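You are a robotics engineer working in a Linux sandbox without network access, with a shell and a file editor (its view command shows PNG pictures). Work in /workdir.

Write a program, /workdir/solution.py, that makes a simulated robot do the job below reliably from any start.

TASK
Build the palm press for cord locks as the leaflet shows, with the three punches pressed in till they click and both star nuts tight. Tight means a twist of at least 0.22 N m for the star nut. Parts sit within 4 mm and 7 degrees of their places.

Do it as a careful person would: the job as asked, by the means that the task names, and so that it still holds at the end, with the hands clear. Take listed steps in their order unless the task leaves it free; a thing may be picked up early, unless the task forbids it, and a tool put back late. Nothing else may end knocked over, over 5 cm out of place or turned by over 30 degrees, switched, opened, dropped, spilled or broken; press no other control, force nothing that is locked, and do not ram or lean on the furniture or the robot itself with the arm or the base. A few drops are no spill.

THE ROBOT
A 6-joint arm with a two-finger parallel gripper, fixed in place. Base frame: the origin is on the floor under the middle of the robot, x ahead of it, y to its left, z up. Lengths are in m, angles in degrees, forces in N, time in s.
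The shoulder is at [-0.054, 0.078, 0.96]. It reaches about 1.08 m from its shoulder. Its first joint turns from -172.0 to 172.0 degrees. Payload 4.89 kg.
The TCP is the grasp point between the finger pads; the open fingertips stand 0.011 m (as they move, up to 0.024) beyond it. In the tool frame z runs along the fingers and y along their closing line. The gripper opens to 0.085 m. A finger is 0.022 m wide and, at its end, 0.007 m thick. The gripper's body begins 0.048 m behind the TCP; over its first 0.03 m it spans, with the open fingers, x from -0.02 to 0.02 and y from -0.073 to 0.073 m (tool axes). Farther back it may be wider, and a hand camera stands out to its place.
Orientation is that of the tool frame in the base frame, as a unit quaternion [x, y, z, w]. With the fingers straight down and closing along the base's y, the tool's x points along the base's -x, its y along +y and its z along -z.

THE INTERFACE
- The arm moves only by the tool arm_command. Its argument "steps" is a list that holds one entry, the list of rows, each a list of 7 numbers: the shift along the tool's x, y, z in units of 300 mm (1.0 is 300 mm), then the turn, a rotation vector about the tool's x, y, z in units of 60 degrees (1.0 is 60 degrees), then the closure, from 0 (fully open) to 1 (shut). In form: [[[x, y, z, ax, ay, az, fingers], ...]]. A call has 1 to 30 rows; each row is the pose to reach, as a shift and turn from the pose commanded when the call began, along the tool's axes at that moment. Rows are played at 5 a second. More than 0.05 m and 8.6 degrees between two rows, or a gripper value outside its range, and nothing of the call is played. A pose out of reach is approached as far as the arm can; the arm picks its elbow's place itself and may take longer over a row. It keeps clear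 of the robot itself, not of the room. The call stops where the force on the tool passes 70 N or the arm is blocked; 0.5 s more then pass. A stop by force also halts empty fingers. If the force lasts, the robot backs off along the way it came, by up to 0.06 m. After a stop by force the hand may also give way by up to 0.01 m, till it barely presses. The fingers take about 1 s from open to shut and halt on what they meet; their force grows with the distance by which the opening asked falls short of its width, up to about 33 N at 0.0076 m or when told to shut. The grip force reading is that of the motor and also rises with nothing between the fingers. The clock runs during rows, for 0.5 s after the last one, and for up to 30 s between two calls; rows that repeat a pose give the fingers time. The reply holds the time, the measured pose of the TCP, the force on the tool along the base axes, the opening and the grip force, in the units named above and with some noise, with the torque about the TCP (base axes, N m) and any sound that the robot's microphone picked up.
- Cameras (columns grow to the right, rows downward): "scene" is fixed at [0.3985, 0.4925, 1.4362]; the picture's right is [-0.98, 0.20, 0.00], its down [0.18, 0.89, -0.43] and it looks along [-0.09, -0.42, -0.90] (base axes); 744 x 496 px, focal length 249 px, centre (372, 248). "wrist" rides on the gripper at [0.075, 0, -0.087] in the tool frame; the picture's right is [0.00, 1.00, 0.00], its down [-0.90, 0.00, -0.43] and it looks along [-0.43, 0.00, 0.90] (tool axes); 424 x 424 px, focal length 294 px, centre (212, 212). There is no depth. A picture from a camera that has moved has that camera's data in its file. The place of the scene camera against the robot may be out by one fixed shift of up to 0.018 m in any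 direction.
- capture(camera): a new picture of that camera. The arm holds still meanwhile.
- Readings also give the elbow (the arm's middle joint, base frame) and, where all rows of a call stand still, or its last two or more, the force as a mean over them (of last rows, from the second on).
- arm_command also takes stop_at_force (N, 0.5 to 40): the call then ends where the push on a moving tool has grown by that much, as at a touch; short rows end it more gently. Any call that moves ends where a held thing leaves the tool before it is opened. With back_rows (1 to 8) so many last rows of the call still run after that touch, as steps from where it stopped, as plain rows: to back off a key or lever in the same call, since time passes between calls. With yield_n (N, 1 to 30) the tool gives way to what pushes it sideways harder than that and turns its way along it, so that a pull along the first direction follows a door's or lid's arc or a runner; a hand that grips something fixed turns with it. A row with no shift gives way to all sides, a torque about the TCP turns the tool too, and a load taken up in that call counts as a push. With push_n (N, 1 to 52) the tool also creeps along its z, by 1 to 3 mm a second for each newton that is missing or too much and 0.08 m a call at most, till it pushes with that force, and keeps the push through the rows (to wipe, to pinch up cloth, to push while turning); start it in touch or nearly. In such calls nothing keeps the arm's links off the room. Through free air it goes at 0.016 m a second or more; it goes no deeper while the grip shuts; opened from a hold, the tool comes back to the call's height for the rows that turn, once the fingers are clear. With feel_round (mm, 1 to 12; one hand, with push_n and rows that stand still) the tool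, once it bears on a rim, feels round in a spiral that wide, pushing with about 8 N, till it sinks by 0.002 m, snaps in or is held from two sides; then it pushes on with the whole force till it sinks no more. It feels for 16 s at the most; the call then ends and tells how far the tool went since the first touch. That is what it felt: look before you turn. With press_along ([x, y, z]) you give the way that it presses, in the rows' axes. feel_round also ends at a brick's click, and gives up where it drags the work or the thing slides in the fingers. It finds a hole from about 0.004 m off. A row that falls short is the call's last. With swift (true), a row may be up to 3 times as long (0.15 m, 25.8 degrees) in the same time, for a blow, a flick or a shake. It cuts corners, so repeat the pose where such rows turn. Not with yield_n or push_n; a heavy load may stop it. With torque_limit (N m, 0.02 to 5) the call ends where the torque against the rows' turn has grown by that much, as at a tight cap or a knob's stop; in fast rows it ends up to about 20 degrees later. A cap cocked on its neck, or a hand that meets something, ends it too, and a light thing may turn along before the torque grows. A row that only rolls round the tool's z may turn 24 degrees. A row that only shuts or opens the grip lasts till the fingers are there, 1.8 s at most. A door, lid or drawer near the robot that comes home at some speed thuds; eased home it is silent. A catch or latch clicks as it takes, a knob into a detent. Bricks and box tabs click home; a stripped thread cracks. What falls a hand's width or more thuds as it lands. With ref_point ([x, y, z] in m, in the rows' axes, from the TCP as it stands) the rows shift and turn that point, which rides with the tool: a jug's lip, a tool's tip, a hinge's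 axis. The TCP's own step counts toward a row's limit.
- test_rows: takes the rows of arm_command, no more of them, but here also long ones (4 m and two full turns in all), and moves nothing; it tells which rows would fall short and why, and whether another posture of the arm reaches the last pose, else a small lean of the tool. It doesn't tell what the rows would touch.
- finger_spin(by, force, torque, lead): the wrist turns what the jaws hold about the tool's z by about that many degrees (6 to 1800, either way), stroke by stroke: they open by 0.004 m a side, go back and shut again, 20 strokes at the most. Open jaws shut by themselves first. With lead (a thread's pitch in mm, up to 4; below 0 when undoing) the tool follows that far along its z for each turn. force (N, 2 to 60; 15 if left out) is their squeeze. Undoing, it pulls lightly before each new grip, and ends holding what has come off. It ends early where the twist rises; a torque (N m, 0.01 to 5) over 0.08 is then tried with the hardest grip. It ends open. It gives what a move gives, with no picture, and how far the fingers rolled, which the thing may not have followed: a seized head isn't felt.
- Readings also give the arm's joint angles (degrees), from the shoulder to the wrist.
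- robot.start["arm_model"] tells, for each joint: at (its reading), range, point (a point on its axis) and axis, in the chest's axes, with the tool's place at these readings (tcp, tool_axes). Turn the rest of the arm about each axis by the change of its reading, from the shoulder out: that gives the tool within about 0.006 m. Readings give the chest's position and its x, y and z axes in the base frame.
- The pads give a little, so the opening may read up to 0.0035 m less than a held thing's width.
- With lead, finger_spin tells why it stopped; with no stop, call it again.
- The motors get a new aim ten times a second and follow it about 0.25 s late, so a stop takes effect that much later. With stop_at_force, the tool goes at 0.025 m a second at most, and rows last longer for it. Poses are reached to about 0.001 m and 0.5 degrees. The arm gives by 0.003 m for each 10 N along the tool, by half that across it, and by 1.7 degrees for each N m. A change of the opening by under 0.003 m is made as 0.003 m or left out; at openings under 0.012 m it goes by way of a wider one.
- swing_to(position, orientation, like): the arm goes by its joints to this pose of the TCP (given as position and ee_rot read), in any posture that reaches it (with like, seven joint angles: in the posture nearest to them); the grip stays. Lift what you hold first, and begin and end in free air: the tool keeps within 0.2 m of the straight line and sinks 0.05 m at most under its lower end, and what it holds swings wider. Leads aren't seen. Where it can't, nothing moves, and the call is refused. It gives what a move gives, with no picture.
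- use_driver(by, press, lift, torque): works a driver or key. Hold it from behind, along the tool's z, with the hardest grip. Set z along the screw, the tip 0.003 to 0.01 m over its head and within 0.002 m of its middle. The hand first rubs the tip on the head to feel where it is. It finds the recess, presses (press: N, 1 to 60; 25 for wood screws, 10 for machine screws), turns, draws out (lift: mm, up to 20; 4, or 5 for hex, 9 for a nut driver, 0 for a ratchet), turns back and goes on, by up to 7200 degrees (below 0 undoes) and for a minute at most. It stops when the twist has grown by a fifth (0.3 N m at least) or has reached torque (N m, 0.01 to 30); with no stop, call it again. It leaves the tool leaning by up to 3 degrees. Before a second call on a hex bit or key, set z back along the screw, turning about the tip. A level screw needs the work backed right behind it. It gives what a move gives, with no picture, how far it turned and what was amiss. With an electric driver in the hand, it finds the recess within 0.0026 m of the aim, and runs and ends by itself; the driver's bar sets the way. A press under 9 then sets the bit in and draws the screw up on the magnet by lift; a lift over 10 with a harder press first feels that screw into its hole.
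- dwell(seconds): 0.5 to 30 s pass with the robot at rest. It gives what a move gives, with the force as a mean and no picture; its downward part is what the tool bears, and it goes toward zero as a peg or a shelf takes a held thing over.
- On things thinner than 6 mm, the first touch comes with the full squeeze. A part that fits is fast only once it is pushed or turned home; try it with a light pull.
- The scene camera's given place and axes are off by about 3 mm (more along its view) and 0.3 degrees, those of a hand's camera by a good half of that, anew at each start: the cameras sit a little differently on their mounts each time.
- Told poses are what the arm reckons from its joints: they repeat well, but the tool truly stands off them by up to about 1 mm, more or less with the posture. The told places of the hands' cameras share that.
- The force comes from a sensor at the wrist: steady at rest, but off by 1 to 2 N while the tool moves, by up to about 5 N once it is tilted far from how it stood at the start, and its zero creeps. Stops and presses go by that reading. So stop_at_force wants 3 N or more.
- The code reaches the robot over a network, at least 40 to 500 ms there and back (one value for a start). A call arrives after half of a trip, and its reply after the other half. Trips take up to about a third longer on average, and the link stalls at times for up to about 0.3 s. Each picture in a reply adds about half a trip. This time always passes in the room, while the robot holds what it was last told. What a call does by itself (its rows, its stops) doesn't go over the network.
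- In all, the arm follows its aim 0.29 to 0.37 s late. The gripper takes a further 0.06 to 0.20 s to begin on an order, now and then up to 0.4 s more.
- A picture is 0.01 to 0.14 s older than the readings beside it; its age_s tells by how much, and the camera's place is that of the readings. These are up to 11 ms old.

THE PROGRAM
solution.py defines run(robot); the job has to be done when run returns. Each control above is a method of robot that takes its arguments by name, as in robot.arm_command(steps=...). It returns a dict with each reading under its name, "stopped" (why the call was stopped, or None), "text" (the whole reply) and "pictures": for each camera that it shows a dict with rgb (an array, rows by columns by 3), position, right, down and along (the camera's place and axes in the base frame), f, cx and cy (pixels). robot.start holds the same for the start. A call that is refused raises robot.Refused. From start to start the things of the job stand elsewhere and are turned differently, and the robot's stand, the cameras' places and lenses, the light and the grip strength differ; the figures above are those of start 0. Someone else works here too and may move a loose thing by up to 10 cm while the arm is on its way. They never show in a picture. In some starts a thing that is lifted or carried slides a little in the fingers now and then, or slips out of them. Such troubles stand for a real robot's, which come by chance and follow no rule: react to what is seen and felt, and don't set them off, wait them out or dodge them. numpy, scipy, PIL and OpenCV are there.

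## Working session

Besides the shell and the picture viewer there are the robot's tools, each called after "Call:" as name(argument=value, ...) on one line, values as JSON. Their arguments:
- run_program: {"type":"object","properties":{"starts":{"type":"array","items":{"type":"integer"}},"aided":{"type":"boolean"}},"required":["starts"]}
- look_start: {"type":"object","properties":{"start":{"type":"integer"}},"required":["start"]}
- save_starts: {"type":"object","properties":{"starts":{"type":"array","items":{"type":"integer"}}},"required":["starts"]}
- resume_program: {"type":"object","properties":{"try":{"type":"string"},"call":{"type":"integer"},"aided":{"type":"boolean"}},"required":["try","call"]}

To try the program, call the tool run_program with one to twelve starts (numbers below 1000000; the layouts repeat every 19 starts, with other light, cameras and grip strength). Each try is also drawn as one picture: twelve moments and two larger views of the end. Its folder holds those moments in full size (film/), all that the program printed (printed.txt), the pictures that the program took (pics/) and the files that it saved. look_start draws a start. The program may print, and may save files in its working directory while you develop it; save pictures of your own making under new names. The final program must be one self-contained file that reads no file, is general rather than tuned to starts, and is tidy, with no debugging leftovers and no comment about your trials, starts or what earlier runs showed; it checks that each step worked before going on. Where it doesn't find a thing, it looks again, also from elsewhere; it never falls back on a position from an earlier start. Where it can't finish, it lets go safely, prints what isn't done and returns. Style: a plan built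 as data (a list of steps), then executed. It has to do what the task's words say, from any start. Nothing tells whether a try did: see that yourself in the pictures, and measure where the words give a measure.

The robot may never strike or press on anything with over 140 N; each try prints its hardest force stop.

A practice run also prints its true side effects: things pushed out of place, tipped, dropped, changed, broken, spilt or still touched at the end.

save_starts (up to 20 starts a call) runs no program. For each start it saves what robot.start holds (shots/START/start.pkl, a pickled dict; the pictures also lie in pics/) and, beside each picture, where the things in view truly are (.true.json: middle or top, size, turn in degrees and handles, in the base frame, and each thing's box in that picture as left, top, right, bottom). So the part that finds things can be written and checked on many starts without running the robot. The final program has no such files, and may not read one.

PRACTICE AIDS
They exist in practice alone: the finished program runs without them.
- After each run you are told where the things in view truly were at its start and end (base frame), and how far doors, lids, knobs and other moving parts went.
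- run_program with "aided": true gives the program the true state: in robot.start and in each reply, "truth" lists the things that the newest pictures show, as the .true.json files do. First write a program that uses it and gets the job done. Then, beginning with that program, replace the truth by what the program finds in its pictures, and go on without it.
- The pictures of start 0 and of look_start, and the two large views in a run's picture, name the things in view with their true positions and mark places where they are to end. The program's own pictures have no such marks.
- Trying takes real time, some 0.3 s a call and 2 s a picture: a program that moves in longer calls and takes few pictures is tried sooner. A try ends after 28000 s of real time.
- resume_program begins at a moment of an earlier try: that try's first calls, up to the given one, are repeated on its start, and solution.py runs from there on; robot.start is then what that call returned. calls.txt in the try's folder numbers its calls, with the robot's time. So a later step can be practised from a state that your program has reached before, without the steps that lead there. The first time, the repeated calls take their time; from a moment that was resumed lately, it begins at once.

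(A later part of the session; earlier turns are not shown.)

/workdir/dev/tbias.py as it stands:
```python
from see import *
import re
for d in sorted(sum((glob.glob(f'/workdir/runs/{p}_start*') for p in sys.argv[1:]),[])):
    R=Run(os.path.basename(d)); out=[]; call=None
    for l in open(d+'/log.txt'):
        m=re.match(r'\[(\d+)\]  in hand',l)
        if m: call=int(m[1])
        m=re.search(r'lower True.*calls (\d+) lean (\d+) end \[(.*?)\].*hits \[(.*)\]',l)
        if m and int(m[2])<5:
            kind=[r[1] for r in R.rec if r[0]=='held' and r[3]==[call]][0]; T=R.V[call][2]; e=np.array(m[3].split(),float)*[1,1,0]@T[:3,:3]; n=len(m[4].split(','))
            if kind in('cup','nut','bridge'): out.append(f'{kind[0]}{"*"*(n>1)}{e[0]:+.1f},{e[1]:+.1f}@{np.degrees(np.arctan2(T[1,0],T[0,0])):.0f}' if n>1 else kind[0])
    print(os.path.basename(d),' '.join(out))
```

```bash
cd /workdir/dev && export OMP_NUM_THREADS=1 OPENBLAS_NUM_THREADS=1 && python3 tbias.py 020 021 023; cat log.py; cat brief.sh
```

```text
020_start76 c*-0.4,-0.3@-60 c c*-0.5,-0.7@60 b n n*-1.1,+0.0@-90
020_start78 c c c
020_start79 c c c b n n
020_start84 c*-0.4,+0.3@-60 c b n n*-0.1,+1.1@-89
020_start87 c c c b n n
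020_start88 c c c b n n
020_start89 c c b n n
020_start90 c c
020_start91 c c c b n n
020_start92 c c*+0.3,-0.7@60 b n n
020_start93 c c c b n n
020_start94 c c c n n
021_start100 c c b n n
021_start101 c c*+0.1,-0.0@60 n n*+0.3,+0.1@-90
021_start102 c c*-1.0,-0.5@-60 c*-0.6,-0.7@60 b n*-0.9,-0.1@-90 n*-0.8,+0.0@-90
021_start104 c c*+0.2,-0.1@60 n*-0.8,-0.3@-90 n
021_start105 c*+0.7,+0.4@-60
021_start107 c c
021_start109 c
021_start110 c c c
021_start95 c c*-0.6,+0.8@-60 c*-0.5,+0.1@60
021_start97 c*-1.0,+0.5@-60 c c
021_start98 c c*-1.3,-0.0@-60 c*-0.6,-0.8@60
021_start99 c*-1.9,+0.1@-60 b n n
023_start111 c*+0.1,+1.6@-60 c*-0.8,+0.9@-60 c*-1.1,+0.2@60 b*-0.4,+0.5@-90 n*+0.3,+1.6@-90 n*+0.5,+1.4@-90
023_start112 c c c b n*+0.3,-0.3@-90 n
023_start113 c c c b n*+0.6,-0.1@-90 n
023_start114 c c*-1.1,+0.4@-60 c*-0.8,+0.1@60 b n n*-0.5,+0.6@-90
023_start115 c c*+1.0,-0.3@60 n*-0.1,+0.0@-90 n
023_start116 c c*+0.5,+0.5@-60 c b n n
023_start117 c c c b n*-0.8,+0.1@-90 n
023_start118 c*+0.5,-0.1@-60 b n n
023_start119 c*+1.6,+1.5@-59
023_start120 c*-0.1,+0.8@-60 c*-0.3,+1.0@-60 b*-0.4,+0.5@-90 n*-0.6,+1.5@-90 n*-0.2,+1.2@-90
023_start121 c*-0.1,+0.9@-60 c*+0.3,+0.5@-60 c b*+0.8,+0.2@-90 n*-0.6,+1.0@-90 n*-0.1,+0.9@-90
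023_start122 c c*-0.2,-0.2@60 b*+0.5,+0.7@-90 n*-0.3,+0.5@-90 n


# ---- dev logging
import time as _t, pickle as _pk, os as _os
np.set_printoptions(suppress=True,precision=1,linewidth=200)
_S={'calls':0,'t0':_t.time(),'b':None,'pics':0}
_F=open('log.txt','w')
def L(*a): print(f"[{_S['calls']}]",*a,file=_F,flush=True)
def _f(p): return f'{p.kind} {p.middle} t{angle(p.axis,Z):.0f} m{p.merit:.2f}'
def _wrap(cls,name,after=None,before=None):
    old=getattr(cls,name)
    def new(self,*a,**k):
        c=before(self,*a,**k) if before else None
        r=old(self,*a,**k)
        if after: after(self,r,c,*a,**k)
        return r
    setattr(cls,name,new); return new
def _note(s,r,c,reading,aim=None):
    _S['calls']+=1; t=[l for l in reading['text'].split('\n') if l.startswith('heard')]
    if t: L('   ',t)
    _S['last']=_S.get('last',[])[-4:]+[(s.tool,s.force,reading['stopped'])]
    if reading['stopped'] and 'as much as was asked' not in reading['stopped'] and 'torque asked' not in reading['stopped']: L('    STOP',reading['stopped'][:150],s.tool[:3,3],s.force)
_wrap(Arm,'note',_note); _S['calls']=-1
_D=open('fits.pkl','wb')
def D(*a): _pk.dump(a,_D); _D.flush()
def _shoot(s,r,c): _S['calls']+=1; r.call=_S['calls']; _S['pics']+=1; D('view',r.call,r.tool,s.arm.opening,s.camera.mount)
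_wrap(Watcher,'shoot',_shoot)
def _stock(s,r,c,views,centre,span,*a): L('stock',span,len(s.scene.parts),'missing',s.scene.missing(),[_f(p) for p in s.scene.loose() if p.merit<.42])
_wrap(Watcher,'take_stock',_stock)
_wrap(Watcher,'find_work',lambda s,r,c:L('base',s.scene.base.middle,'mount',s.camera.mount[:3,3],np.degrees(Rotation.from_matrix(s.camera.mount[:3,:3]).as_rotvec()).round(2).tolist(),f'{_t.process_time():.0f}s'))
_wrap(Watcher,'examine',lambda s,r,c,p:L(' examine',_f(p),'moved',f'{np.linalg.norm(p.middle-c):.1f}','' if r else 'GONE',[v.call for v in p.views]),lambda s,p:p.middle.copy())
_wrap(Watcher,'confirm',lambda s,r,c,p:D('confirm',p.kind,p.pose,[_S['calls']]) or L(' confirm',p.middle-c,_S['j'],_tr(p.kind,p.pose),'' if r else 'GONE'),lambda s,p:p.middle.copy())
_r=refit
def refit(p,views,scene,*a):
    r=_r(p,views,scene,*a); D('refit',p.kind,r.pose,[v.call for v in views],r.merit); return r
_j=judge
def judge(*a,**k):
    r=_j(*a,**k); i=r[1].argmax(); _S['j']=f's{r[0][i]:.2f} p{r[2][i]:.2f}'; _S.setdefault('js',[]).append(_S['j']); return r
def _ih(s,r,c,p,g,v): D('held',p.kind,v.tool@r,[v.call],v.tool@g); L(' in hand',r[:3,3]-g[:3,3],np.degrees(Rotation.from_matrix(r[:3,:3]@g[:3,:3].T).as_rotvec()),_S['js'][1::2],f'w{s.arm.opening:.1f}',_tr(p.kind,v.tool@r))
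_wrap(Watcher,'in_hand',_ih,lambda *a:_S.update(js=[]))
_wrap(Watcher,'locate',lambda s,r,c,g,v,*a:D('locate',g.kind,r,[w.call for w in v]) or L('  locate',g.kind,r[:3,3]-g.middle,np.degrees(Rotation.from_matrix(r[:3,:3]@g.pose[:3,:3].T).as_rotvec()).round(2).tolist()))
_wrap(Planner,'plan',lambda s,m,c,p,h,**k:k or L(' plan',m and f'{"seat" if m.berth.entry else "park"} c{m.cost:.0f} lean {angle(m.tool[:3,2],-Z):.0f} w{m.hold.width}+{m.opening-m.hold.width:.0f} {_t.process_time()-c:.0f}s'),lambda *a,**k:_t.process_time())
_wrap(Builder,'pick',lambda s,r,c,p,m:L(' pick',r,f'w{s.arm.opening:.1f}'))
_wrap(Builder,'dropped',lambda s,r,c:r and L(' DROPPED'),lambda s:_S.setdefault('hits',[]).append((s.arm.tool@s.grip)[2,3]))
_wrap(Builder,'set_aside',None,lambda s:L(' SET ASIDE'))
_wrap(Builder,'make_room',None,lambda s,p:L(' MAKE ROOM'))
def _low(s,r,c,place,rise): L(' lower',r,f'rise {rise:.0f} calls {_S["calls"]-c} lean {angle(s.arm.tool[:3,2],-Z):.0f}','end',((s.arm.tool@s.grip)[:3,3]-place[:3,3]),'F',s.arm.force,'hits',[round(float(z-place[2,3]),1) for z in _S['hits'][:10]])
_wrap(Builder,'lower',_low,lambda *a:_S.update(hits=[]) or _S['calls'])
_wrap(Builder,'inspect',lambda s,r,c,p,at:L(' home' if r is not None and abs(r)<SEATS[p.kind].slack else ' NOT HOME',_f(p),'off',p.middle-s.home(p.kind,at)[:3,3],f'{angle(p.pose[:3,0],s.scene.base.pose[:3,0]):.1f}' if p.kind in BARS else ''))
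_wrap(Builder,'centre_ram',None,lambda s:L(' CENTRE RAM'))
_wrap(Arm,'open_to',lambda s,r,c,w:_S.update(shut=s.opening) if w==0 else None)
_wrap(Builder,'grasp',lambda s,r,c,p,m,t:r or L(' grasp False',_S['shut'],[(T[:3,3]-t[:3,3],F,(w or '')[:60]) for T,F,w in _S['last'][-2:-1]]),lambda *a:_S.update(shut=None))
_wrap(Builder,'spin',lambda s,r,c:L(' spin',s.tight,s.arm.reading.get('fingers rolled'),f'{s.arm.tool[2,3]-c:.1f}'),lambda s:s.arm.tool[2,3])
def _step(s,*a):
    L('STEP',*a,f'cpu {_t.process_time():.0f}s wall {_t.time()-_S["t0"]:.0f}s pics {_S["pics"]}')
    if s.scene: _pk.dump(dict(parts=[(p.kind,p.pose,p.merit,p.built) for p in s.scene.parts],board=s.scene.board.pose,base=s.scene.base.pose,rack=s.scene.rack.pose,mount=s.watcher.camera.mount,hues=s.watcher.camera.hues_seen.astype(np.float32),lens=s.watcher.lens,step=_S.setdefault('step',0)),open(f'state{_S["calls"]:04d}.pkl','wb'))
    if s.scene and not _os.path.exists('maps.pkl'): _pk.dump((s.scene.on_table,s.scene.bulky,s.scene.clutter.astype(np.float16)),open('maps.pkl','wb'))
    _S['step']=_S.get('step',0)+1
_new={getattr(Builder,n):_wrap(Builder,n,None,_step) for n in ('survey','fit','press')}
PLAN[:]=[(t,_new.get(a,a),*d) for t,a,*d in PLAN]
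_NAME={'nest cup':'cup','stop collar':'collar','die spring':'spring','guide bush':'bush','punch':'punch','star nut':'nut','red ram bar':'ram','blue bridge':'bridge','push rod':'rod','press base':'base'}
def _tr(kind,T):
    c=[t for t in _S.get('truth') or [] if _NAME.get(t['name'])==kind]
    if not c: return ''
    t=min(c,key=lambda t:np.linalg.norm(1000*np.array(t['centre'])-T[:3,3])); return f"ERR{T[:3,3]-1000*np.array(t['centre'])} t{angle(T[:3,2],Z):.0f}/{t['tilt']}"
class _Proxy:
    def __init__(s,robot): s._r=robot; s.start=robot.start
    def __getattr__(s,n): return getattr(s._r,n)
    def capture(s,**k): r=s._r.capture(**k); _S['truth']=r.get('truth'); return r
_RESUME=None
def _restore(robot):
    import glob
    d=glob.glob(f'/workdir/runs/{_RESUME[0]}')[0]; st=_pk.load(open(f'{d}/state{_RESUME[1]:04d}.pkl','rb'))
    start=_pk.load(open(d+'/start.pkl' if _os.path.exists(d+'/start.pkl') else f'/workdir/shots/{d.split("start")[-1]}/start.pkl','rb'))
    _pk.dump(start,open('start.pkl','wb')); robot.start={**start,**robot.dwell(seconds=.5),'pictures':start['pictures']}
    def restore(b):
        w=b.watcher; w.lens=st['lens']; w.camera.mount=st['mount']; w.camera.hues_seen=st['hues'].astype(float); w.surveys=1
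        w.scene=sc=Scene(Thing('board',st['board']),Thing('rack',st['rack'],built=True),Thing('base',st['base'],built=True)); sc.parts=[Thing(*p) for p in st['parts']]
        sc.on_table,sc.bulky,c=_pk.load(open(d+'/maps.pkl','rb')); sc.clutter=c.astype(np.float32); w.planner=Planner(sc,b.arm.kinematics); b.arm.set_opening(b.arm.opening)
        _S['calls']=_RESUME[1]+1; _S['step']=st['step']
    PLAN[:]=[('restore',restore)]+PLAN[st['step']:][:_RESUME[2]]
_run=run
def run(robot):
    import traceback
    robot=_Proxy(robot)
    if _RESUME: _restore(robot)
    else: _pk.dump({**robot.start,'pictures':{k:{a:b for a,b in v.items() if a!='rgb'} for k,v in robot.start['pictures'].items()}},open('start.pkl','wb'))
    try: _run(robot)
    except Exception: L(traceback.format_exc()); print(traceback.format_exc()[-600:])
    L('END',f'cpu {_t.process_time():.0f}s wall {_t.time()-_S["t0"]:.0f}s pics {_S["pics"]}')
_wrap(Planner,'shove',lambda s,r,c,p:L(' SHOVE',_f(p),r and (r[1]-r[0])[:3,3]))
_wrap(Watcher,'check_base',lambda s,r,c:L(' CHECK BASE',s.scene.base.middle-c[:3,3],f'{angle(c[:3,0],s.scene.base.pose[:3,0]):.1f}'),lambda s:s.scene.base.pose.copy())
#!/bin/bash
# brief.sh RUNDIR-prefix : the unusual lines of a log
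for d in /workdir/runs/$1*; do echo "== $(basename $d)"; python3 - $d/log.txt <<'P'
import sys,re
out=[]; step=''
for l in open(sys.argv[1]):
    l=l.rstrip(); m=re.match(r'\[(\d+)\] STEP (\S* ?\S*) ',l)
    if m: step=f'[{m[1]}] {m[2]}'; continue
    odd=re.search(r'GONE|CENTRE|False|NOT HOME|DROP|ASIDE|ROOM|STOP|None|Traceback|Error|END|thud|crack|File',l) or ('stock' in l and ("missing {}" not in l or '520' not in l))
    m=re.search(r'lower True.*calls (\d+)',l); odd=odd or (m and int(m[1])>7)
    m=re.search(r'(examine|home).* m(\d\.\d+)',l); odd=odd or (m and float(m[2])<.42)
    if odd: out.append((step+' | ' if step else '    ')+re.sub(r' +',' ',l)[:170]); step=''
print('\n'.join(out[:int(__import__('os').environ.get('N',22))]+(['   ...',out[-1]] if len(out)>int(__import__('os').environ.get('N',22)) else [])))
P
done
```

```bash
cd /workdir && cat src/60_plan.py
```

```text
# ---------------------------------------------------------------- planning moves and grasps

@dataclass(frozen=True)
class Seat:
    """How a kind of part goes in, as heights of the part's underside above the board."""
    home: float
    rims: tuple
    caught: float
    slack: float = 3.
    play: float = .65


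RAM_TOP, BRIDGE_TOP = 77, SHOULDER + 11.6

# A part comes down past its rims to its home. Once it is caught, it slides home by itself when let go.
# It counts as home when it is seen within the slack of that height. The play is how far off it may come down.
SEATS = {
    'cup': Seat(POCKET_FLOOR, (PLATE_TOP,), PLATE_TOP - 4.5),
    'collar': Seat(PLATE_TOP, (STUD_TOP, SHOULDER), SHOULDER - 14),
    'spring': Seat(30.5, (STUD_TOP, SHOULDER), SHOULDER - 14, slack=6, play=1),
    'ram': Seat(RAM_TOP - 11.6, (STUD_TOP, SHOULDER), RAM_TOP - 6, play=1),
    'bush': Seat(RAM_TOP - 9.8, (STUD_TOP, SHOULDER, RAM_TOP), SHOULDER - 20),
    'punch': Seat(RAM_TOP - 22, (RAM_TOP,), RAM_TOP - 9, play=1),
    'bridge': Seat(SHOULDER, (STUD_TOP,), SHOULDER + 9),
    'nut': Seat(BRIDGE_TOP, (STUD_TOP,), STUD_TOP - 2.5, slack=2),
    'rod': Seat(RAM_TOP + 10, (BRIDGE_TOP,), BRIDGE_TOP - 18, slack=4),
}

# Where each kind can be gripped: (width, lower end, upper end) along its axis.
GRIPS = {
    'cup': [(27.9, -10.9, 10.9)], 'collar': [(28.8, -5.2, 5.2)], 'spring': [(25, -16, 16)],
    'bush': [(27, .2, 9.6), (19.4, -9.6, .2)], 'punch': [(20, 6, 16), (12, -13, 6)], 'nut': [(35, -3, 8)],
    'rod': [(38, 22.5, 34), (12, -5, 22.5)], 'ram': [(38, -5.8, 5.8)], 'bridge': [(30, -5.8, 5.8)],
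}
LYING_TILTS = {kind: (90,) for kind in KIT} | {'punch': (78.5,), 'rod': (79,), 'bush': (69, 90)}
TOP_HEAVY = ('punch', 'rod')
HOVER = 32.


@functools.lru_cache(None)
def hand_balls(opening):
    """Balls (centres, radii) in the tool frame that fill out the gripper and its camera."""
    tip, *links = finger_boxes(opening)
    sided = [(*tip, 0, 4.4)] + [(*box, r, 1.4 * r) for box, r in zip(links, (3.5, 6, 8, 9.5))]
    single = [((-56, -22, -128), (-28, 22, -82), 11, 14), ((62, -18, -120), (98, 18, -85), 11, 14),
              ((35, -10, -118), (66, 10, -96), 10, 14), ((-40, -40, -170), (40, 40, -80), 40, 12)]
    balls = []
    for count, (low, high, r, step) in enumerate(sided + single):
        lines = [np.linspace(a + r, b - r, int(np.ceil(max(b - a - 2 * r, 0) / step)) + 1) for a, b in zip(low, high)]
        for side in (1, -1) if count < len(sided) else (1,):
            balls += [(x, side * y, z, r) for x, y, z in itertools.product(*lines)]
    balls = np.array(balls, np.float32)
    return balls[:, :3], balls[:, 3]


@dataclass
class Hold:
    """A way to grip a part: the tool's pose in the part's frame, and by how much the tool may fall short of it."""
    tool: np.ndarray
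    width: float
    cost: float
    leeway: float = 2.5


@functools.lru_cache(None)
def holds(kind):
    """The ways to grip a kind of part across its axis, each to be tried at several bearings about that axis."""
    found = []
    slants = (0, 12, 24, 36) if kind in BARS else (0, 15, 30, 38, 45, 52, 60, 75, 90, 105, 120, 135, 150, 165, 180)
    for (width, low, high), slant in itertools.product(GRIPS[kind], sorted({*slants, *(-s for s in slants[1:-1])})):
        R = turn(Y, slant) @ DOWN
        line = np.linspace(low, high, 41)[:, None] * Z - Z * (low + high) / 2
        asides = (0, -22, 22, -45, 45, -65, 65) if kind in BARS else (0, -3.5, 3.5, -7, 7)
        for aside, depth in itertools.product(asides, (-10, -6, -3, 0, 1.5, 3, 5, 8, 12)):
            middle = np.array([0 if kind in BARS else aside, 0, fingertip(width) - depth])
            x, _, z = np.moveaxis((line + X * np.array([0, -2, 2, -4, 4])[:, None, None]) @ R + middle, -1, 0)
            on_pad = (abs(x) < FINGER_HALF_WIDTH - .7) & (z < fingertip(width) - .7) & (z > fingertip(width) - 34)
            contact, *if_misplaced = on_pad.mean(1) * (high - low)
            tool = pose(R, Z * (low + high) / 2 + X * aside * (kind in BARS) - R @ middle)
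            centres, radii = hand_balls(round(width + 3))
            if contact > 3.9 and (SHAPES[kind].distance(carry(tool, centres)) - radii).min() > .9:
                cost = max(0, min(high - low, 14) - contact) ** 2 / 14 + abs(aside) / (15 if kind in BARS else 10)
                cost += 2 * np.square(np.maximum(1 - np.array(if_misplaced) / min(contact, 7), 0)).sum()
                cost += .3 * (slant > 0) + 2 * (width < GRIPS[kind][0][0])
                found.append(Hold(tool, width, cost, np.clip(contact - 4.5, 2.5, 6 if slant == 0 else 2.5)))
    return found


def seat_holds(kind):
    """The holds by which a part can be built in: a nut has to turn about the tool's own axis."""
    return [hold for hold in holds(kind) if kind != 'nut' or abs(hold.tool[0, 2:]).sum() < .01]


def end_holds(kind):
    """The ways to grip a round part by its two ends, for where its sides are hemmed in."""
    shape = SHAPES[kind]
    width, R = shape.top - shape.bottom, np.c_[Y, Z, X]
    return [Hold(pose(R, -R @ [aside, 0, fingertip(width) - depth]), width, 5 + abs(aside) / 4)
            for aside, depth in itertools.product((0, -4, 4, -7, 7), (2, 4, 7))] if width < 40 and not shape.slab else []


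def bearings(kind):
    """The turns about its own axis that leave a part the same to the fingers."""
    return pose(turn(Z, np.arange(0, 360, 180 if kind in BARS else 60 if kind == 'nut' else 15)))


def backed(tools, distance):
    """Tool poses drawn back from a part as nearly upward as the open fingers allow."""
    y = tools[..., :3, 1]
    return shifted(tools, distance * unit(Z - y * y[..., 2:]))


def aimed(turns, lens, target, distance):
    """Tool poses from which the camera sees the target a little above the middle of its picture."""
    return pose(turns, target - distance * (turns @ lens[:3, :3] @ unit(Z - Y * .17)) - turns @ lens[:3, 3])


def pinch(gap, least, ample):
    """The cost of a narrow gap."""
    return np.where(gap < least, np.inf, 4 * (np.maximum(ample - gap, 0) / (ample - least)) ** 2)


@dataclass
class Berth:
    """Where a part may be put: its poses, each with a cost, and how much higher it may be let go."""
    poses: np.ndarray
    costs: np.ndarray
    rises: np.ndarray
    entry: float
    most_slant: float = 62.


@dataclass
class Move:
    """How to take a part and where it is bound for."""
    cost: float
    hold: Hold
    tool: np.ndarray
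    opening: float
    berth: Berth
    place: np.ndarray


class Planner:
    def __init__(self, scene, kinematics):
        self.scene, self.kinematics = scene, kinematics
        x, y, _ = carry(scene.board.pose, DOOR_CORNER[None])[0] - kinematics.origin
        side = int(y > 0)
        kinematics.limits[0, side] = np.arctan2(y, x) + (1 - 2 * side) * np.arcsin(min(1, 70 / np.hypot(x, y)))

    def gaps(self, tools, opening, but=(), load=None):
        """For each tool pose, the least gap of the hand, arm and load to the ground, to known things, to other things."""
        centres, radii = hand_balls(round(opening))
        if load is not None:
            centres, radii = np.r_[centres, load], np.r_[radii, np.zeros(len(load))]
        _, links, thickness = self.kinematics.chain(self.kinematics.solve(tools)[0])
        scene, found = self.scene, []
        for points, r in ((carry(tools, centres).astype(np.float32), radii), (links, thickness)):
            room = np.minimum(scene.ground(points, r), scene.door_distance(points) - r)
            found.append([room.min(-1), nearest(scene.things(but), points, r).min(-1),
                          (scene.clutter_distance(points) - r).min(-1)])
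        return np.min(found, 0)

    def crowding(self, tools, opening, but=()):
        ground, known, other = self.gaps(tools, opening, but)
        return .4 * pinch(ground, 1, 3.5) + pinch(known, 1.2, 6) + .4 * np.maximum(12 - other, 0)

    def strain(self, tools):
        """The cost of a posture: leaning, and being near the end of a joint's range."""
        lean = angle(tools[..., :3, 2], -Z)
        spare = np.minimum(*(self.kinematics.solve(shifted(tools, Z * rise))[1] for rise in (0, HOVER + 10)))
        return np.where(lean > 66, np.inf, (lean / 42) ** 2 + (np.maximum(lean - 45, 0) / 9) ** 2) + .3 * pinch(spare, 0, 10)

    def raised(self, tool, height):
        """A pose above the tool, drawn in toward the robot as far as its reach demands."""
        inward = unit((self.kinematics.origin - tool[:3, 3]) * [1, 1, 0])
        tries = shifted(tool, Z * max(height - tool[2, 3], 0) + inward * np.arange(0, 241, 20)[:, None])
        return tries[(self.kinematics.solve(tries)[1] > -1).argmax()]

    def route(self, start, goal, opening, but=(), load=None):
        """Rows from start to goal: up, across by the joints and down, no higher than what is in the way demands."""
        best = -np.inf, None
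        for height in (0, *np.arange(max(start[2, 3], goal[2, 3]), self.scene.table + 560, 25)):
            a, b = (self.raised(end, height) for end in (start, goal))
            legs = straight(start, a, 8), self.kinematics.sweep(a, b, 14, 4), straight(b, goal, 8)
            up, across, down = (self.gaps(leg, opening, but, load).min(0) for leg in legs)
            room = min(across.min() - 14, up.min() - min(up[0] - 1, 1), down.min() - min(down[-1] - 1, 1))
            if room > best[0] + .5 or room > 0:
                best = room, (a, b)
            if room > 0:
                break
        a, b = best[1]
        stride = 44 if load is None else 30
        rows = list(self.kinematics.sweep(a, b, stride, 7.5))
        if gaps(start, a)[0] > 1:
            rows = [*straight(start, a, stride), a, *rows]
        return [*rows, b, *straight(b, goal, 30)] if gaps(b, goal)[0] > 1 else rows

    def low_route(self, start, goal, opening, but, load):
        """A route that carries a load low over the table and climbs only where it has to."""
        way = straight(pose(goal[:3, :3], start[:3, 3]), goal, 10)
        heights = carry(way, np.r_[load, hand_balls(round(opening))[0]])[..., 2].min(1) - self.scene.table
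        routes = [self.route(start, goal, opening, but, load)]
        for height in (50, 75, 100):
            low = shifted(way, Z * (height - heights[:, None]))
            clear = (self.gaps(low, opening, but, load).min(0) > 16) & (self.kinematics.solve(low)[1] > 0)
            for via in low[:-1][clear[:-1] & ~clear[1:]][:1]:
                routes.append(self.route(start, via, opening, but, load) + self.route(via, goal, opening, but, load))
        return min(routes, key=lambda rows: (carry(np.array(rows), load)[..., 2].min(1) - self.scene.table).sum())

    def viewpoint(self, target, distance, lens, here, opening, toward=Z, apart=(), facing=None, but=()):
        """A tool pose that shows the target, best from `toward`, and not from near any direction in `apart`."""
        leans = [(bearing, lean) for lean in range(0, 51, 10) for bearing in spread(0, 360, 600 / (lean + 1e-3))]
        turns = Rotation.from_euler('ZYZ', [(bearing, lean, roll - bearing) for bearing, lean in leans
                                            for roll in range(0, 360, 20)], degrees=True).as_matrix() @ DOWN
        farther = np.array([1, 1.25, 1.55])[:, None]
        tools = aimed(turns, lens, target, (distance * farther)[..., None])
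        back = unit(carry(tools[0], lens[None, :3, 3])[:, 0] - target)
        cost = (angle(back, toward) / 14) ** 2 + sum((np.maximum(50 - angle(back, other), 0) / 8) ** 2 for other in apart)
        if facing is not None:
            cost = cost + (angle(turns[:, :, 0] * [1, 1, 0], facing) / 30) ** 2
        travel = np.linalg.norm(self.kinematics.solve(tools)[0] - self.kinematics.solve(here)[0], axis=-1)
        cost = (cost + 9 * (farther - 1) + self.strain(tools) + .3 * travel).ravel()
        tools, best = tools.reshape(-1, 4, 4), (np.inf, None)
        for batch in np.argsort(cost)[:2400].reshape(-1, 60):
            if cost[batch[0]] >= best[0]:
                break
            eyes = carry(tools[batch], lens[None, :3, 3])
            sight = target + unit(eyes - target) * np.arange(20, 160, 7)[:, None]
            hidden = nearest(self.scene.things(but), sight).min(1)
            total = cost[batch] + pinch(self.gaps(tools[batch], opening).min(0), 10, 18) + np.clip(9 - hidden, 0, 12)
            best = min(best, (total.min(), tools[batch[total.argmin()]]), key=lambda option: option[0])
        return best[1]

    def take(self, part, hold, limit):
        """The best way (cost, tool, opening) to get a hold on a part where it lies."""
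        tools = part.pose @ bearings(part.kind) @ hold.tool
        strain, best = self.strain(tools), (limit, None, None)
        strain += sum(5 * (gaps(tools, missed)[1] < 25) for missed in part.misses)
        for margin, extra in ((10, 0), (5, 2.5)):
            cost = strain + extra
            for rise, opening in ((0, hold.width + margin), (0, hold.width), (12, hold.width + margin),
                                  (HOVER, hold.width + margin), (70, hold.width + margin)):
                open_ = cost < best[0]
                if open_.any():
                    here = self.crowding(backed(tools[open_], rise), opening, [part])
                    cost[open_] = np.maximum(cost[open_], strain[open_] + extra + here)
            if cost.min() < best[0]:
                best = cost.min(), tools[cost.argmin()], hold.width + margin
        return best

    def leave(self, part, grip, width, berth, limit=np.inf):
        """The best way (cost, part's pose, how much higher it is let go) to put down a part held at `grip`."""
        tools = berth.poses @ inverse(grip)
        strain = berth.costs + np.maximum(*(self.strain(shifted(tools, Z * rise)) for rise in (berth.rises[0], berth.entry)))
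        strain[angle(tools[:, :3, 2], -Z) > berth.most_slant] = np.inf
        crowding, best = np.zeros(len(tools)), (limit, None, None)
        for rise in (*np.arange(berth.entry + 36, berth.rises[-1] + 6, -12), *berth.rises[::-1]):
            open_ = strain + crowding < best[0]
            if not open_.any():
                break
            for opening in (width + 8, width) if rise in berth.rises else (width + 8,):
                here = self.crowding(backed(tools[open_], rise), opening, [part])
                crowding[open_] = np.maximum(crowding[open_], here)
            cost = np.where(open_, strain + crowding + rise / 40, np.inf)
            if rise in berth.rises and cost.min() < best[0]:
                best = cost.min(), berth.poses[cost.argmin()], rise
        return best

    def move(self, part, berth, options, limit):
        """The cheapest move of a part to a berth by one of the holds, if there is any under the limit."""
        tools = np.array([hold.tool for hold in options])[:, None]
        taking = self.strain(part.pose @ bearings(part.kind) @ tools).min(1)
        leaving = (self.strain(berth.poses @ tools) + berth.costs).min(1)
        bounds = taking + leaving + [hold.cost for hold in options]
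        best = None
        for k in np.argsort(bounds):
            if bounds[k] >= limit - .3:
                break
            hold = options[k]
            cost, tool, opening = self.take(part, hold, limit - hold.cost - leaving[k])
            if tool is not None:
                rest, place, _ = self.leave(part, inverse(hold.tool), hold.width, berth, limit - hold.cost - cost)
                if place is not None:
                    limit = hold.cost + cost + rest
                    best = Move(limit, hold, tool, opening, berth, place)
        return best

    def seat(self, kind, home):
        """The berth of a part in the press."""
        seat = SEATS[kind]
        turns = pose(turn(Z, np.arange(0, 360, 180 if kind in BARS else 15)))
        drop = seat.caught - seat.home
        rises = np.array([drop - 2.]) if kind == 'nut' else np.linspace(0, drop - 1, int(np.clip(drop / 2.5, 2, 9)))
        return Berth(home @ turns, np.zeros(len(turns)), rises, seat.rims[0] - seat.home, 3 if kind == 'nut' else 62)

    def free_spots(self, part, count=4):
        """Level places with room around them and well within reach, as (cost, point)."""
        scene = self.scene
        points = grid(scene.centre, 400, 20).reshape(-1, 3)
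        on_board = scene.board.distance(points + Z * 4) < 0
        points[on_board, 2] += BOARD_THICKNESS
        compass = turn(Z, np.arange(0, 360, 30)) @ X
        size = min(part.shape.reach, 48)
        near, far = (points[:, None] + compass * r + Z * 8 for r in (size + 8, size + 40))
        level = abs(scene.ground(near) - 8).max(1) < 1
        level &= scene.over_table(far).all(1) & (scene.clutter_distance(far).min(1) > 20)
        things = scene.things([part])
        level &= (nearest(things, near).min(1) > 8) & (nearest(things, points + Z * 8) > 15)
        radius = np.linalg.norm((points - self.kinematics.origin)[:, :2], axis=1)
        cost = (abs(radius - 620) / 160) ** 2 + (20 - nearest(things, far).mean(1)) / 3 + .7 * ~on_board
        cost += np.maximum(220 - np.linalg.norm(points - scene.centre, axis=1), 0) / 60
        cost += np.maximum(450 - scene.door_distance(points), 0) / 80
        cost = np.where(level, cost + np.linalg.norm(points - part.middle, axis=1) / 500, np.inf)
        spots = []
        while len(spots) < count and np.isfinite(cost.min()):
            spots.append((cost.min(), points[cost.argmin()]))
            cost[np.linalg.norm(points - spots[-1][1], axis=1) < 100] = np.inf
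        return spots

    def rest(self, part, lying):
        """A berth on free ground, where the part stands as it is built in, or lies with its top toward the robot."""
        kind, poses, costs = part.kind, [], []
        for (cost, spot), yaw in itertools.product(self.free_spots(part), range(0, 360, 30)):
            outward = unit((spot - self.kinematics.origin) * [1, 1, 0])
            rolls = range(0, 360, 60 if kind == 'nut' else 30)
            for tilt, roll in itertools.product(LYING_TILTS[kind], rolls) if lying else [(0, 0)]:
                R = turn(Z, yaw) @ turn(Y, tilt) @ turn(Z, roll)
                if not lying or angle(R[:, 2], -outward) < 100:
                    poses.append(pose(R, spot - Z * (part.shape.creases @ R[2]).min()))
                    costs.append(.3 * cost + lying * (angle(R[:, 2], -outward) / 70) ** 2)
        return Berth(np.array(poses), np.array(costs), np.array([0., 1.5]), 0) if poses else None

    def detour(self, part, seat, lying, limit):
        """The cheapest move of a part to free ground from where it can well go on toward its seat."""
        kind, berth = part.kind, self.rest(part, lying)
        counted, axis = [], 0 if kind in BARS else 2
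        while berth and (move := self.move(part, berth, holds(kind) + end_holds(kind) * lying, limit)):
            alike = abs(berth.poses - move.place)[:, :3, [axis, 3]].max((1, 2)) < .01
            if alike.argmax() in counted or len(counted) > 9:
                return move
            onward = self.plan(Thing(kind, move.place), seat, may_stand=lying, may_lie=False)
            if onward and onward.cost < 12:
                return move
            berth.costs[alike] += onward.cost - 9 if onward else 15
            counted.append(alike.argmax())

    def plan(self, part, seat, may_stand=True, may_lie=True):
        """The best next move for a part: straight to its seat, or to where it can be gripped afresh."""
        kind = part.kind
        best = self.move(part, seat, seat_holds(kind), 30)
        for lying, extra, allowed in ((False, 7, may_stand and kind not in TOP_HEAVY), (True, 11, may_lie and kind not in BARS)):
            limit = best.cost - extra if best else 50
            if allowed and limit > 1 and (move := self.detour(part, seat, lying, limit)):
                best = move
                best.cost += extra
        return best

    def shove(self, part):
        """The push with the shut fingertips, as the tool's first and last pose, that gives a part most room."""
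        scene, skin = self.scene, part.skin[::3]
        things, best = scene.things([part]), (np.inf, None)
        lengths = np.arange(0, 30 + .6 * part.shape.reach, 5)
        height = max(skin[:, 2].min() + 3.5, skin[:, 2].max() - 9)
        leans = [(0, 0), (20, 0), (-20, 0), (40, 0), (-40, 0), (0, 30), (0, -30)]
        turns = Rotation.from_euler('XYZ', [(*lean, roll) for lean in leans for roll in range(0, 360, 90)], degrees=True)
        tips = np.array([(-back, aside, 0) for back in (12, 18) for aside in (0, -5, 5)])
        first_way = unit(part.pose[:3, 0 if part.kind in BARS else 2] * [1, 1, 0] + X / 999)
        for way in turn(Z, np.arange(0, 360, 15)) @ first_way:
            moved = skin + Z * 1.5 + way * lengths[:, None, None]
            room = scene.distance(moved, [part]).min(1)
            free = (room > min(room[0], 1) - .7) & (scene.clutter_distance(moved).min(1) > 10)
            last = np.cumprod(free & scene.over_table(moved + way * 40).all(1)).sum() - 1
            gain = nearest(things, moved[last]).mean() - nearest(things, moved[0]).mean() + lengths[last] / 40
            gain += 2 * way @ unit(scene.centre - part.middle) + (way @ part.axis) ** 2 * (part.kind in BARS) * (4 + last)
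            if last < 3 or gain < 0:
                continue
            frame = pose(np.c_[way, np.cross(Z, way), Z], [*part.middle[:2], height])
            local = carry(inverse(frame), skin)
            behind = local[(abs(local[:, 1]) < FINGER_HALF_WIDTH) & (local[:, 2] > -2), 0].min(initial=0)
            tools = frame @ pose(turns.as_matrix() @ DOWN, tips[:, None] + X * behind) @ pose(p=-Z * fingertip(0))
            tools = shifted(tools, Z * angle(tools[..., :3, 2], -Z)[..., None] / 7)
            cost = self.strain(tools) + np.linalg.norm(tips, axis=1)[:, None] / 3 + abs(tips[:, 1:2]) / 3 - gain
            cost += sum(4 * (gaps(tools, missed)[0] < 12) for missed in part.misses)
            for offset in (0, Z * 15, Z * HOVER, *(way * lengths[last:0:-3, None])):
                open_ = cost < best[0]
                if open_.any():
                    cost[open_] += .3 * self.crowding(shifted(tools[open_], offset), 0, [part] * bool(np.any(offset * way)))
            if cost.min() < best[0]:
                first = tools.reshape(-1, 4, 4)[cost.argmin()]
                best = cost.min(), (first, shifted(first, way * (lengths[last] + 4)))
        return best[1]
```

```bash
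cd /workdir && grep -n -A14 "STEP nut" runs/023_start111/log.txt | cut -c1-220 | head -50; grep -n -A10 "STEP nut" runs/023_start120/log.txt | cut -c1-220 | head -30; cat dev/tloc.py
```

```text
192:[521] STEP nut -78 cpu 192s wall 3355s pics 118
193-[526]  examine nut [ 657.6 -120.   757.3] t0 m0.82 moved 0.4  [523, 526]
194-[526]  plan seat c0 lean 0 w35+10 0s
195-[528]  confirm [ 0.1 -0.   0. ] s0.82 p0.66 ERR[ -95.3 -179.1    0.3] t0/0 
196-[531]  pick True w34.8
197-[533]  in hand [-0.2  1.  -0.1] [ 0.  -0.  -0.1] ['s0.69 p0.80'] w34.8 ERR[-21.5  65.5 159.7] t0/0
198-[533]   locate base [0.2 0.1 0.4] [0.04, -0.01, -0.1]
199-[543]  lower True rise 7 calls 10 lean 0 end [-1.6 -0.3  6.8] F [-0.2  1.3  1.1] hits [10.5, 10.1, 11.1, 11.2, 6.8]
200-[547]  spin True 0.0 -6.4
201-[553]   locate base [ 0.1 -0.   0.1] [-0.01, 0.01, 0.05]
202-[553]   locate base [-0.  -0.   0.1] [0.0, 0.0, 0.0]
203-[553]  home nut [730.7 123.7 887.5] t0 m0.88 off [-0.  -0.2  0. ] 
204:[553] STEP nut 78 cpu 197s wall 4093s pics 124
205-[557]  examine nut [752.5  60.9 757.7] t0 m0.80 moved 0.7  [555, 557]
206-[557]  plan park c8 lean 15 w35+10 0s
207-[560]  confirm [-0.  -0.1 -0.1] s0.84 p0.66 ERR[-0.5  1.8  0.6] t0/0 
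208-[563]  pick True w34.8
209-[566]  in hand [ 0.2  0.9 -0. ] [ 0.  -0.  -0.1] ['s0.83 p0.73'] w34.8 ERR[-0.5  1.5  0.6] t0/0
210-[574]  examine nut [689.9 -16.5 757.4] t0 m0.83 moved 1.7  [571, 574]
211-[574]  plan seat c0 lean 0 w35+10 0s
212-[576]  confirm [ 0.1 -0.   0.1] s0.81 p0.64 ERR[-0.1  1.5  0.5] t0/0 
213-[579]  pick True w34.8
214-[581]  in hand [0.4 1.  0. ] [ 0.   0.  -0.1] ['s0.68 p0.85'] w34.8 ERR[-0.1  1.7  0.4] t0/1
215-[581]   locate base [ 0.  -0.1  0. ] [0.0, -0.0, -0.05]
216-[591]  lower True rise 7 calls 10 lean 0 end [-1.4 -0.5  7.6] F [-0.2  0.7  1.1] hits [11.5, 11.4, 12.1, 12.3, 7.6]
217-[595]  spin True 0.0 -5.1
218-[601]   locate base [-0.   0.   0.1] [-0.01, 0.03, -0.07]
186:[490] STEP nut -78 cpu 165s wall 2665s pics 117
187-[494]  examine nut [664.  -12.7 758.1] t0 m0.83 moved 0.4  [492, 494]
188-[494]  plan seat c0 lean 0 w35+10 0s
189-[496]  confirm [-0.1 -0.1  0. ] s0.82 p0.69 ERR[-28.1 -71.8   1.2] t0/0 
190-[499]  pick True w34.8
191-[501]  in hand [-0.9  0.5 -0. ] [-0. -0.  0.] ['s0.72 p0.80'] w34.8 ERR[ -8.9 164.1 159.5] t0/0
192-[501]   locate base [-0.3 -0.1  0.1] [-0.01, -0.03, 0.05]
193-[515]  lower True rise 7 calls 14 lean 0 end [-1.5  0.6  8. ] F [-3.1 -1.9  0.3] hits [11.6, 11.9, 12.5, 11.4, 11.7, 12.5, 8.0]
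194-[519]  spin True 1.0 -4.6
195-[525]   locate base [-0.3 -0.1  0. ] [0.02, -0.01, 0.05]
196-[525]   locate base [-0. -0.  0.] [0.02, -0.01, 0.01]
--
198:[525] STEP nut 78 cpu 170s wall 3425s pics 123
199-[529]  examine nut [693.   59.4 758.4] t0 m0.82 moved 0.7  [527, 529]
200-[529]  plan seat c0 lean 0 w35+10 0s
201-[531]  confirm [0.1 0.1 0.1] s0.82 p0.54 ERR[1.1 0.5 1.4] t0/0 
202-[534]  pick True w34.8
203-[536]  in hand [0.5 0.3 0.1] [-0.   0.   0.1] ['s0.71 p0.84'] w34.8 ERR[1.  0.4 2.4] t0/1
204-[536]   locate base [0.1 0.2 0.1] [0.0, -0.01, 0.07]
205-[550]  lower True rise 7 calls 14 lean 0 end [-1.2  0.2  8.8] F [-3.7 -2.4 -0.5] hits [11.7, 13.2, 12.1, 12.3, 11.5, 13.3, 8.8]
206-[554]  spin True 1.0 -4.1
207-[560]   locate base [ 0.1  0.2 -0.5] [-0.0, 0.01, -0.11]
208-[560]   locate base [ 0.   0.  -0.5] [-0.0, 0.01, -0.0]
from see import *
def hide(v,shape,T):
    m=v.past_hand.copy(); P=carry(T,shape.creases); P=P[(P-v.eye)@v.frame[:3,2]>20]
    k=np.ones_like(m); cv2.fillConvexPoly(k,cv2.convexHull(np.round(v.project(P)).astype(np.int32)),0)
    v.past_hand=m*cv2.erode(k,np.ones((9,9)),borderValue=1)
def yaw(T): return np.degrees(np.arctan2(T[1,0],T[0,0]))
for d in sorted(glob.glob('/workdir/runs/02[01]_start*')):
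    R=Run(os.path.basename(d)+'/'[:0]) if 0 else None
    name=os.path.basename(d)
    if glob.glob(f'/workdir/runs/{name}*')[0]!=d: continue
    R=Run(name)
    for i,r in enumerate(R.rec):
        if r[0]=='held' and r[1]==sys.argv[1] and R.rec[i+1][0]=='locate':
            loc=R.rec[i+1]; sc=R.scene(r[3][0]); vs=[R.view(c) for c in loc[3]]; grip=inverse(vs[-1].tool)@r[2]
            scr=[(t.shape,t.pose) for t in sc.things([sc.base]) if t.built]
            def L(v,st=PRESS_STIFFNESS,g=sc.base.pose):
                T=refine(sc.base.shape,g[None],v,(2.5,2,1.5,1,1),st,screens=scr)[0]
                tops=lambda T:carry(T,np.array([[78,0,142],[-78,0,142]]))
                e=(tops(T)-tops(sc.base.pose)); return np.r_[e[:,0],e[:,1].mean()].round(1)
            e=(carry(loc[2],np.array([[78,0,142],[-78,0,142]]))-carry(sc.base.pose,np.array([[78,0,142],[-78,0,142]])))
            a=L(vs[:1]); b=L(vs[1:])
            for v in vs: hide(v,SHAPES[r[1]],v.tool@grip)
            print(name[4:],'run',np.r_[e[:,0],e[:,1].mean()].round(1),'v0',a,'v1',b,'| hid both',L(vs),'v0',L(vs[:1]),'v1',L(vs[1:]))
```

```bash
cd /workdir && ls runs/023_start111 | head -40; cat runs/023_start111/printed.txt | head; grep -n "in hand" runs/023_start111/log.txt | cut -c1-150; echo; grep -n "in hand" runs/023_start120/log.txt | cut -c1-150
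```

```text
calls.txt
film
film.png
fits.pkl
log.txt
maps.pkl
pics
printed.txt
solution.py
start.pkl
state0025.pkl
state0079.pkl
state0139.pkl
state0162.pkl
state0185.pkl
state0214.pkl
state0234.pkl
state0271.pkl
state0293.pkl
state0357.pkl
state0380.pkl
state0400.pkl
state0405.pkl
state0443.pkl
state0448.pkl
state0483.pkl
state0488.pkl
state0521.pkl
state0553.pkl
state0601.pkl
The press is built.
10:[36]  in hand [0.3 0.9 0. ] [-0.  -0.1  0. ] ['s0.73 p0.76'] w27.5 ERR[0.1 1.2 0.3] t0/0
21:[91]  in hand [-0.3  0.9  0.1] [ 0.   0.1 -0.2] ['s0.66 p0.50'] w27.5 ERR[-0.6  0.4  0.4] t90/90
26:[105]  in hand [-0.7  0.9 -0. ] [-0.  -0.1  0.2] ['s0.69 p0.41'] w28.1 ERR[-1.   1.  -0.3] t0/0
31:[120]  in hand [ 0.4  0.9 -0. ] [-0.1 -0.   0. ] ['s0.79 p0.74'] w27.3 ERR[-0.   1.6 -0.3] t0/0
42:[151]  in hand [1.1 1.  0. ] [ 0. -0. -0.] ['s0.71 p0.69'] w28.1 ERR[-0.5  1.2  0.9] t0/0
53:[173]  in hand [0.2 0.9 0. ] [-0.  -0.1  0. ] ['s0.78 p0.94'] w28.1 ERR[-0.1  1.5  0.7] t0/0
64:[198]  in hand [-0.4  0.9  0. ] [-0. -0.  0.] ['s0.78 p0.94'] w28.7 ERR[0.1 1.2 0.5] t0/0
75:[226]  in hand [-0.7  1.   0. ] [ 0.1 -0.1 -0. ] ['s0.59 p0.93'] w24.9 ERR[-0.6  2.3 -0.1] t0/1
86:[246]  in hand [1.6 0.9 0.1] [ 0.  -0.   0.1] ['s0.51 p0.62'] w24.9 ERR[ 0.3  1.9 -0.5] t90/90
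91:[261]  in hand [-0.6  1.   0. ] [ 0.  -0.  -0.2] ['s0.57 p0.68'] w25.5 ERR[-2.   3.   1.8] t0/179
102:[285]  in hand [ 0.5  0.9 -0.4] [ 0.   0.1 -0. ] ['s0.82 p0.97'] w38.0 ERR[-0.5  1.4  0.7] t0/0
113:[304]  in hand [0.2 0.9 0. ] [ 0.  -0.1  0. ] ['s0.74 p0.83'] w27.5 ERR[-0.1  1.4  0.6] t0/0
131:[369]  in hand [-0.3  1.   0.1] [-0.  0.  0.] ['s0.73 p0.76'] w26.4 ERR[-0.7  1.6  0.3] t0/0
142:[391]  in hand [-0.1  1.1  0. ] [-0.1 -0.   0.1] ['s0.78 p0.53'] w20.9 ERR[-0.6  1.   0.4] t0/1
155:[418]  in hand [-0.9  0.9  0. ] [ 0.  -0.  -0.2] ['s0.69 p0.59'] w20.9 ERR[ 0.3  1.4 -0.1] t78/77
160:[435]  in hand [-0.8  0.9  0. ] [-0.   0.   0.1] ['s0.51 p0.64'] w20.9 ERR[-0.7  0.4 -0.9] t0/1
173:[461]  in hand [ 0.9 -0.  -0. ] [ 0.  0. -0.] ['s0.61 p0.69'] w20.3 ERR[1.1 0.3 0.8] t0/2
186:[501]  in hand [0.5 0.9 0.4] [0.  0.1 0.1] ['s0.83 p0.97'] w29.9 ERR[-0.7  1.7  0.4] t0/0
197:[533]  in hand [-0.2  1.  -0.1] [ 0.  -0.  -0.1] ['s0.69 p0.80'] w34.8 ERR[-21.5  65.5 159.7] t0/0
209:[566]  in hand [ 0.2  0.9 -0. ] [ 0.  -0.  -0.1] ['s0.83 p0.73'] w34.8 ERR[-0.5  1.5  0.6] t0/0
214:[581]  in hand [0.4 1.  0. ] [ 0.   0.  -0.1] ['s0.68 p0.85'] w34.8 ERR[-0.1  1.7  0.4] t0/1
226:[613]  in hand [-0.4  0.7  0.1] [ 0.2  0.  -0. ] ['s0.72 p0.81'] w37.7 ERR[-0.   1.4  0.6] t1/1

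12:[51]  in hand [0.4 0.4 0.1] [-0.  -0.1  0. ] ['s0.77 p0.75'] w27.6 ERR[0.9 0.8 1. ] t0/0
23:[82]  in hand [0.6 0.4 0.1] [-0.  -0.1  0. ] ['s0.78 p0.75'] w28.0 ERR[1.4 0.  1.2] t0/0
34:[138]  in hand [0.8 0.5 0.1] [-0.1 -0.1  0.1] ['s0.76 p0.76'] w28.0 ERR[1.  0.2 1.8] t0/0
45:[160]  in hand [0.5 0.4 0. ] [ 0. -0.  0.] ['s0.79 p0.94'] w28.4 ERR[ 1.3 -0.5  1.5] t0/0
56:[187]  in hand [ 0.2  0.5 -0. ] [ 0.  -0.1 -0. ] ['s0.77 p0.89'] w28.8 ERR[0.2 0.8 0.7] t0/0
67:[226]  in hand [0.7 0.4 0. ] [ 0.1 -0.  -0. ] ['s0.55 p0.87'] w25.2 ERR[ 1.7 -1.   0.6] t0/0
78:[248]  in hand [-1.   0.5 -0. ] [ 0.1 -0.1 -0. ] ['s0.50 p0.91'] w25.2 ERR[1.8 0.3 0.6] t0/1
89:[269]  in hand [-1.2  0.4 -0.6] [0.1 0.2 0.1] ['s0.84 p0.96'] w38.0 ERR[0.4 0.9 1.3] t0/1
100:[289]  in hand [0.7 0.4 0.1] [-0. -0.  0.] ['s0.70 p0.83'] w26.8 ERR[1.2 0.  2.3] t0/0
118:[340]  in hand [-0.1  0.5  0. ] [-0.  -0.1  0. ] ['s0.75 p0.78'] w27.6 ERR[0.1 0.7 1.4] t0/1
136:[379]  in hand [-0.   0.7  0. ] [-0. -0.  0.] ['s0.46 p0.76', 's0.64 p0.63'] w20.4 ERR[ 0.5 -0.4  0.1] t0/2
149:[404]  in hand [0.3 0.3 0. ] [ 0.   0.  -0.2] ['s0.74 p0.63'] w20.8 ERR[1.6 1.4 2.1] t79/77
154:[419]  in hand [-0.7  0.1 -0. ] [ 0.1  0.  -0.4] ['s0.54 p0.53'] w20.8 ERR[0.4 1.5 0. ] t0/2
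167:[443]  in hand [-0.2  0.2 -0. ] [0. 0. 0.] ['s0.81 p0.80'] w20.8 ERR[2.  0.6 0.1] t0/2
180:[473]  in hand [-1.9  0.3  0.1] [ 0.  -0.3 -0.1] ['s0.89 p0.97'] w30.0 ERR[1.  1.  0.7] t0/1
191:[501]  in hand [-0.9  0.5 -0. ] [-0. -0.  0.] ['s0.72 p0.80'] w34.8 ERR[ -8.9 164.1 159.5] t0/0
203:[536]  in hand [0.5 0.3 0.1] [-0.   0.   0.1] ['s0.71 p0.84'] w34.8 ERR[1.  0.4 2.4] t0/1
215:[573]  in hand [-1.6  0.4  0.1] [-0.1  0.  -0. ] ['s0.63 p0.78'] w38.0 ERR[ 1.  -0.4  1.5] t0/0
```

```bash
cd /workdir/dev && export OMP_NUM_THREADS=1 OPENBLAS_NUM_THREADS=1 && python3 see.py 023_start111 533:w 581:w 581 && echo ok
```

```text
ok
```

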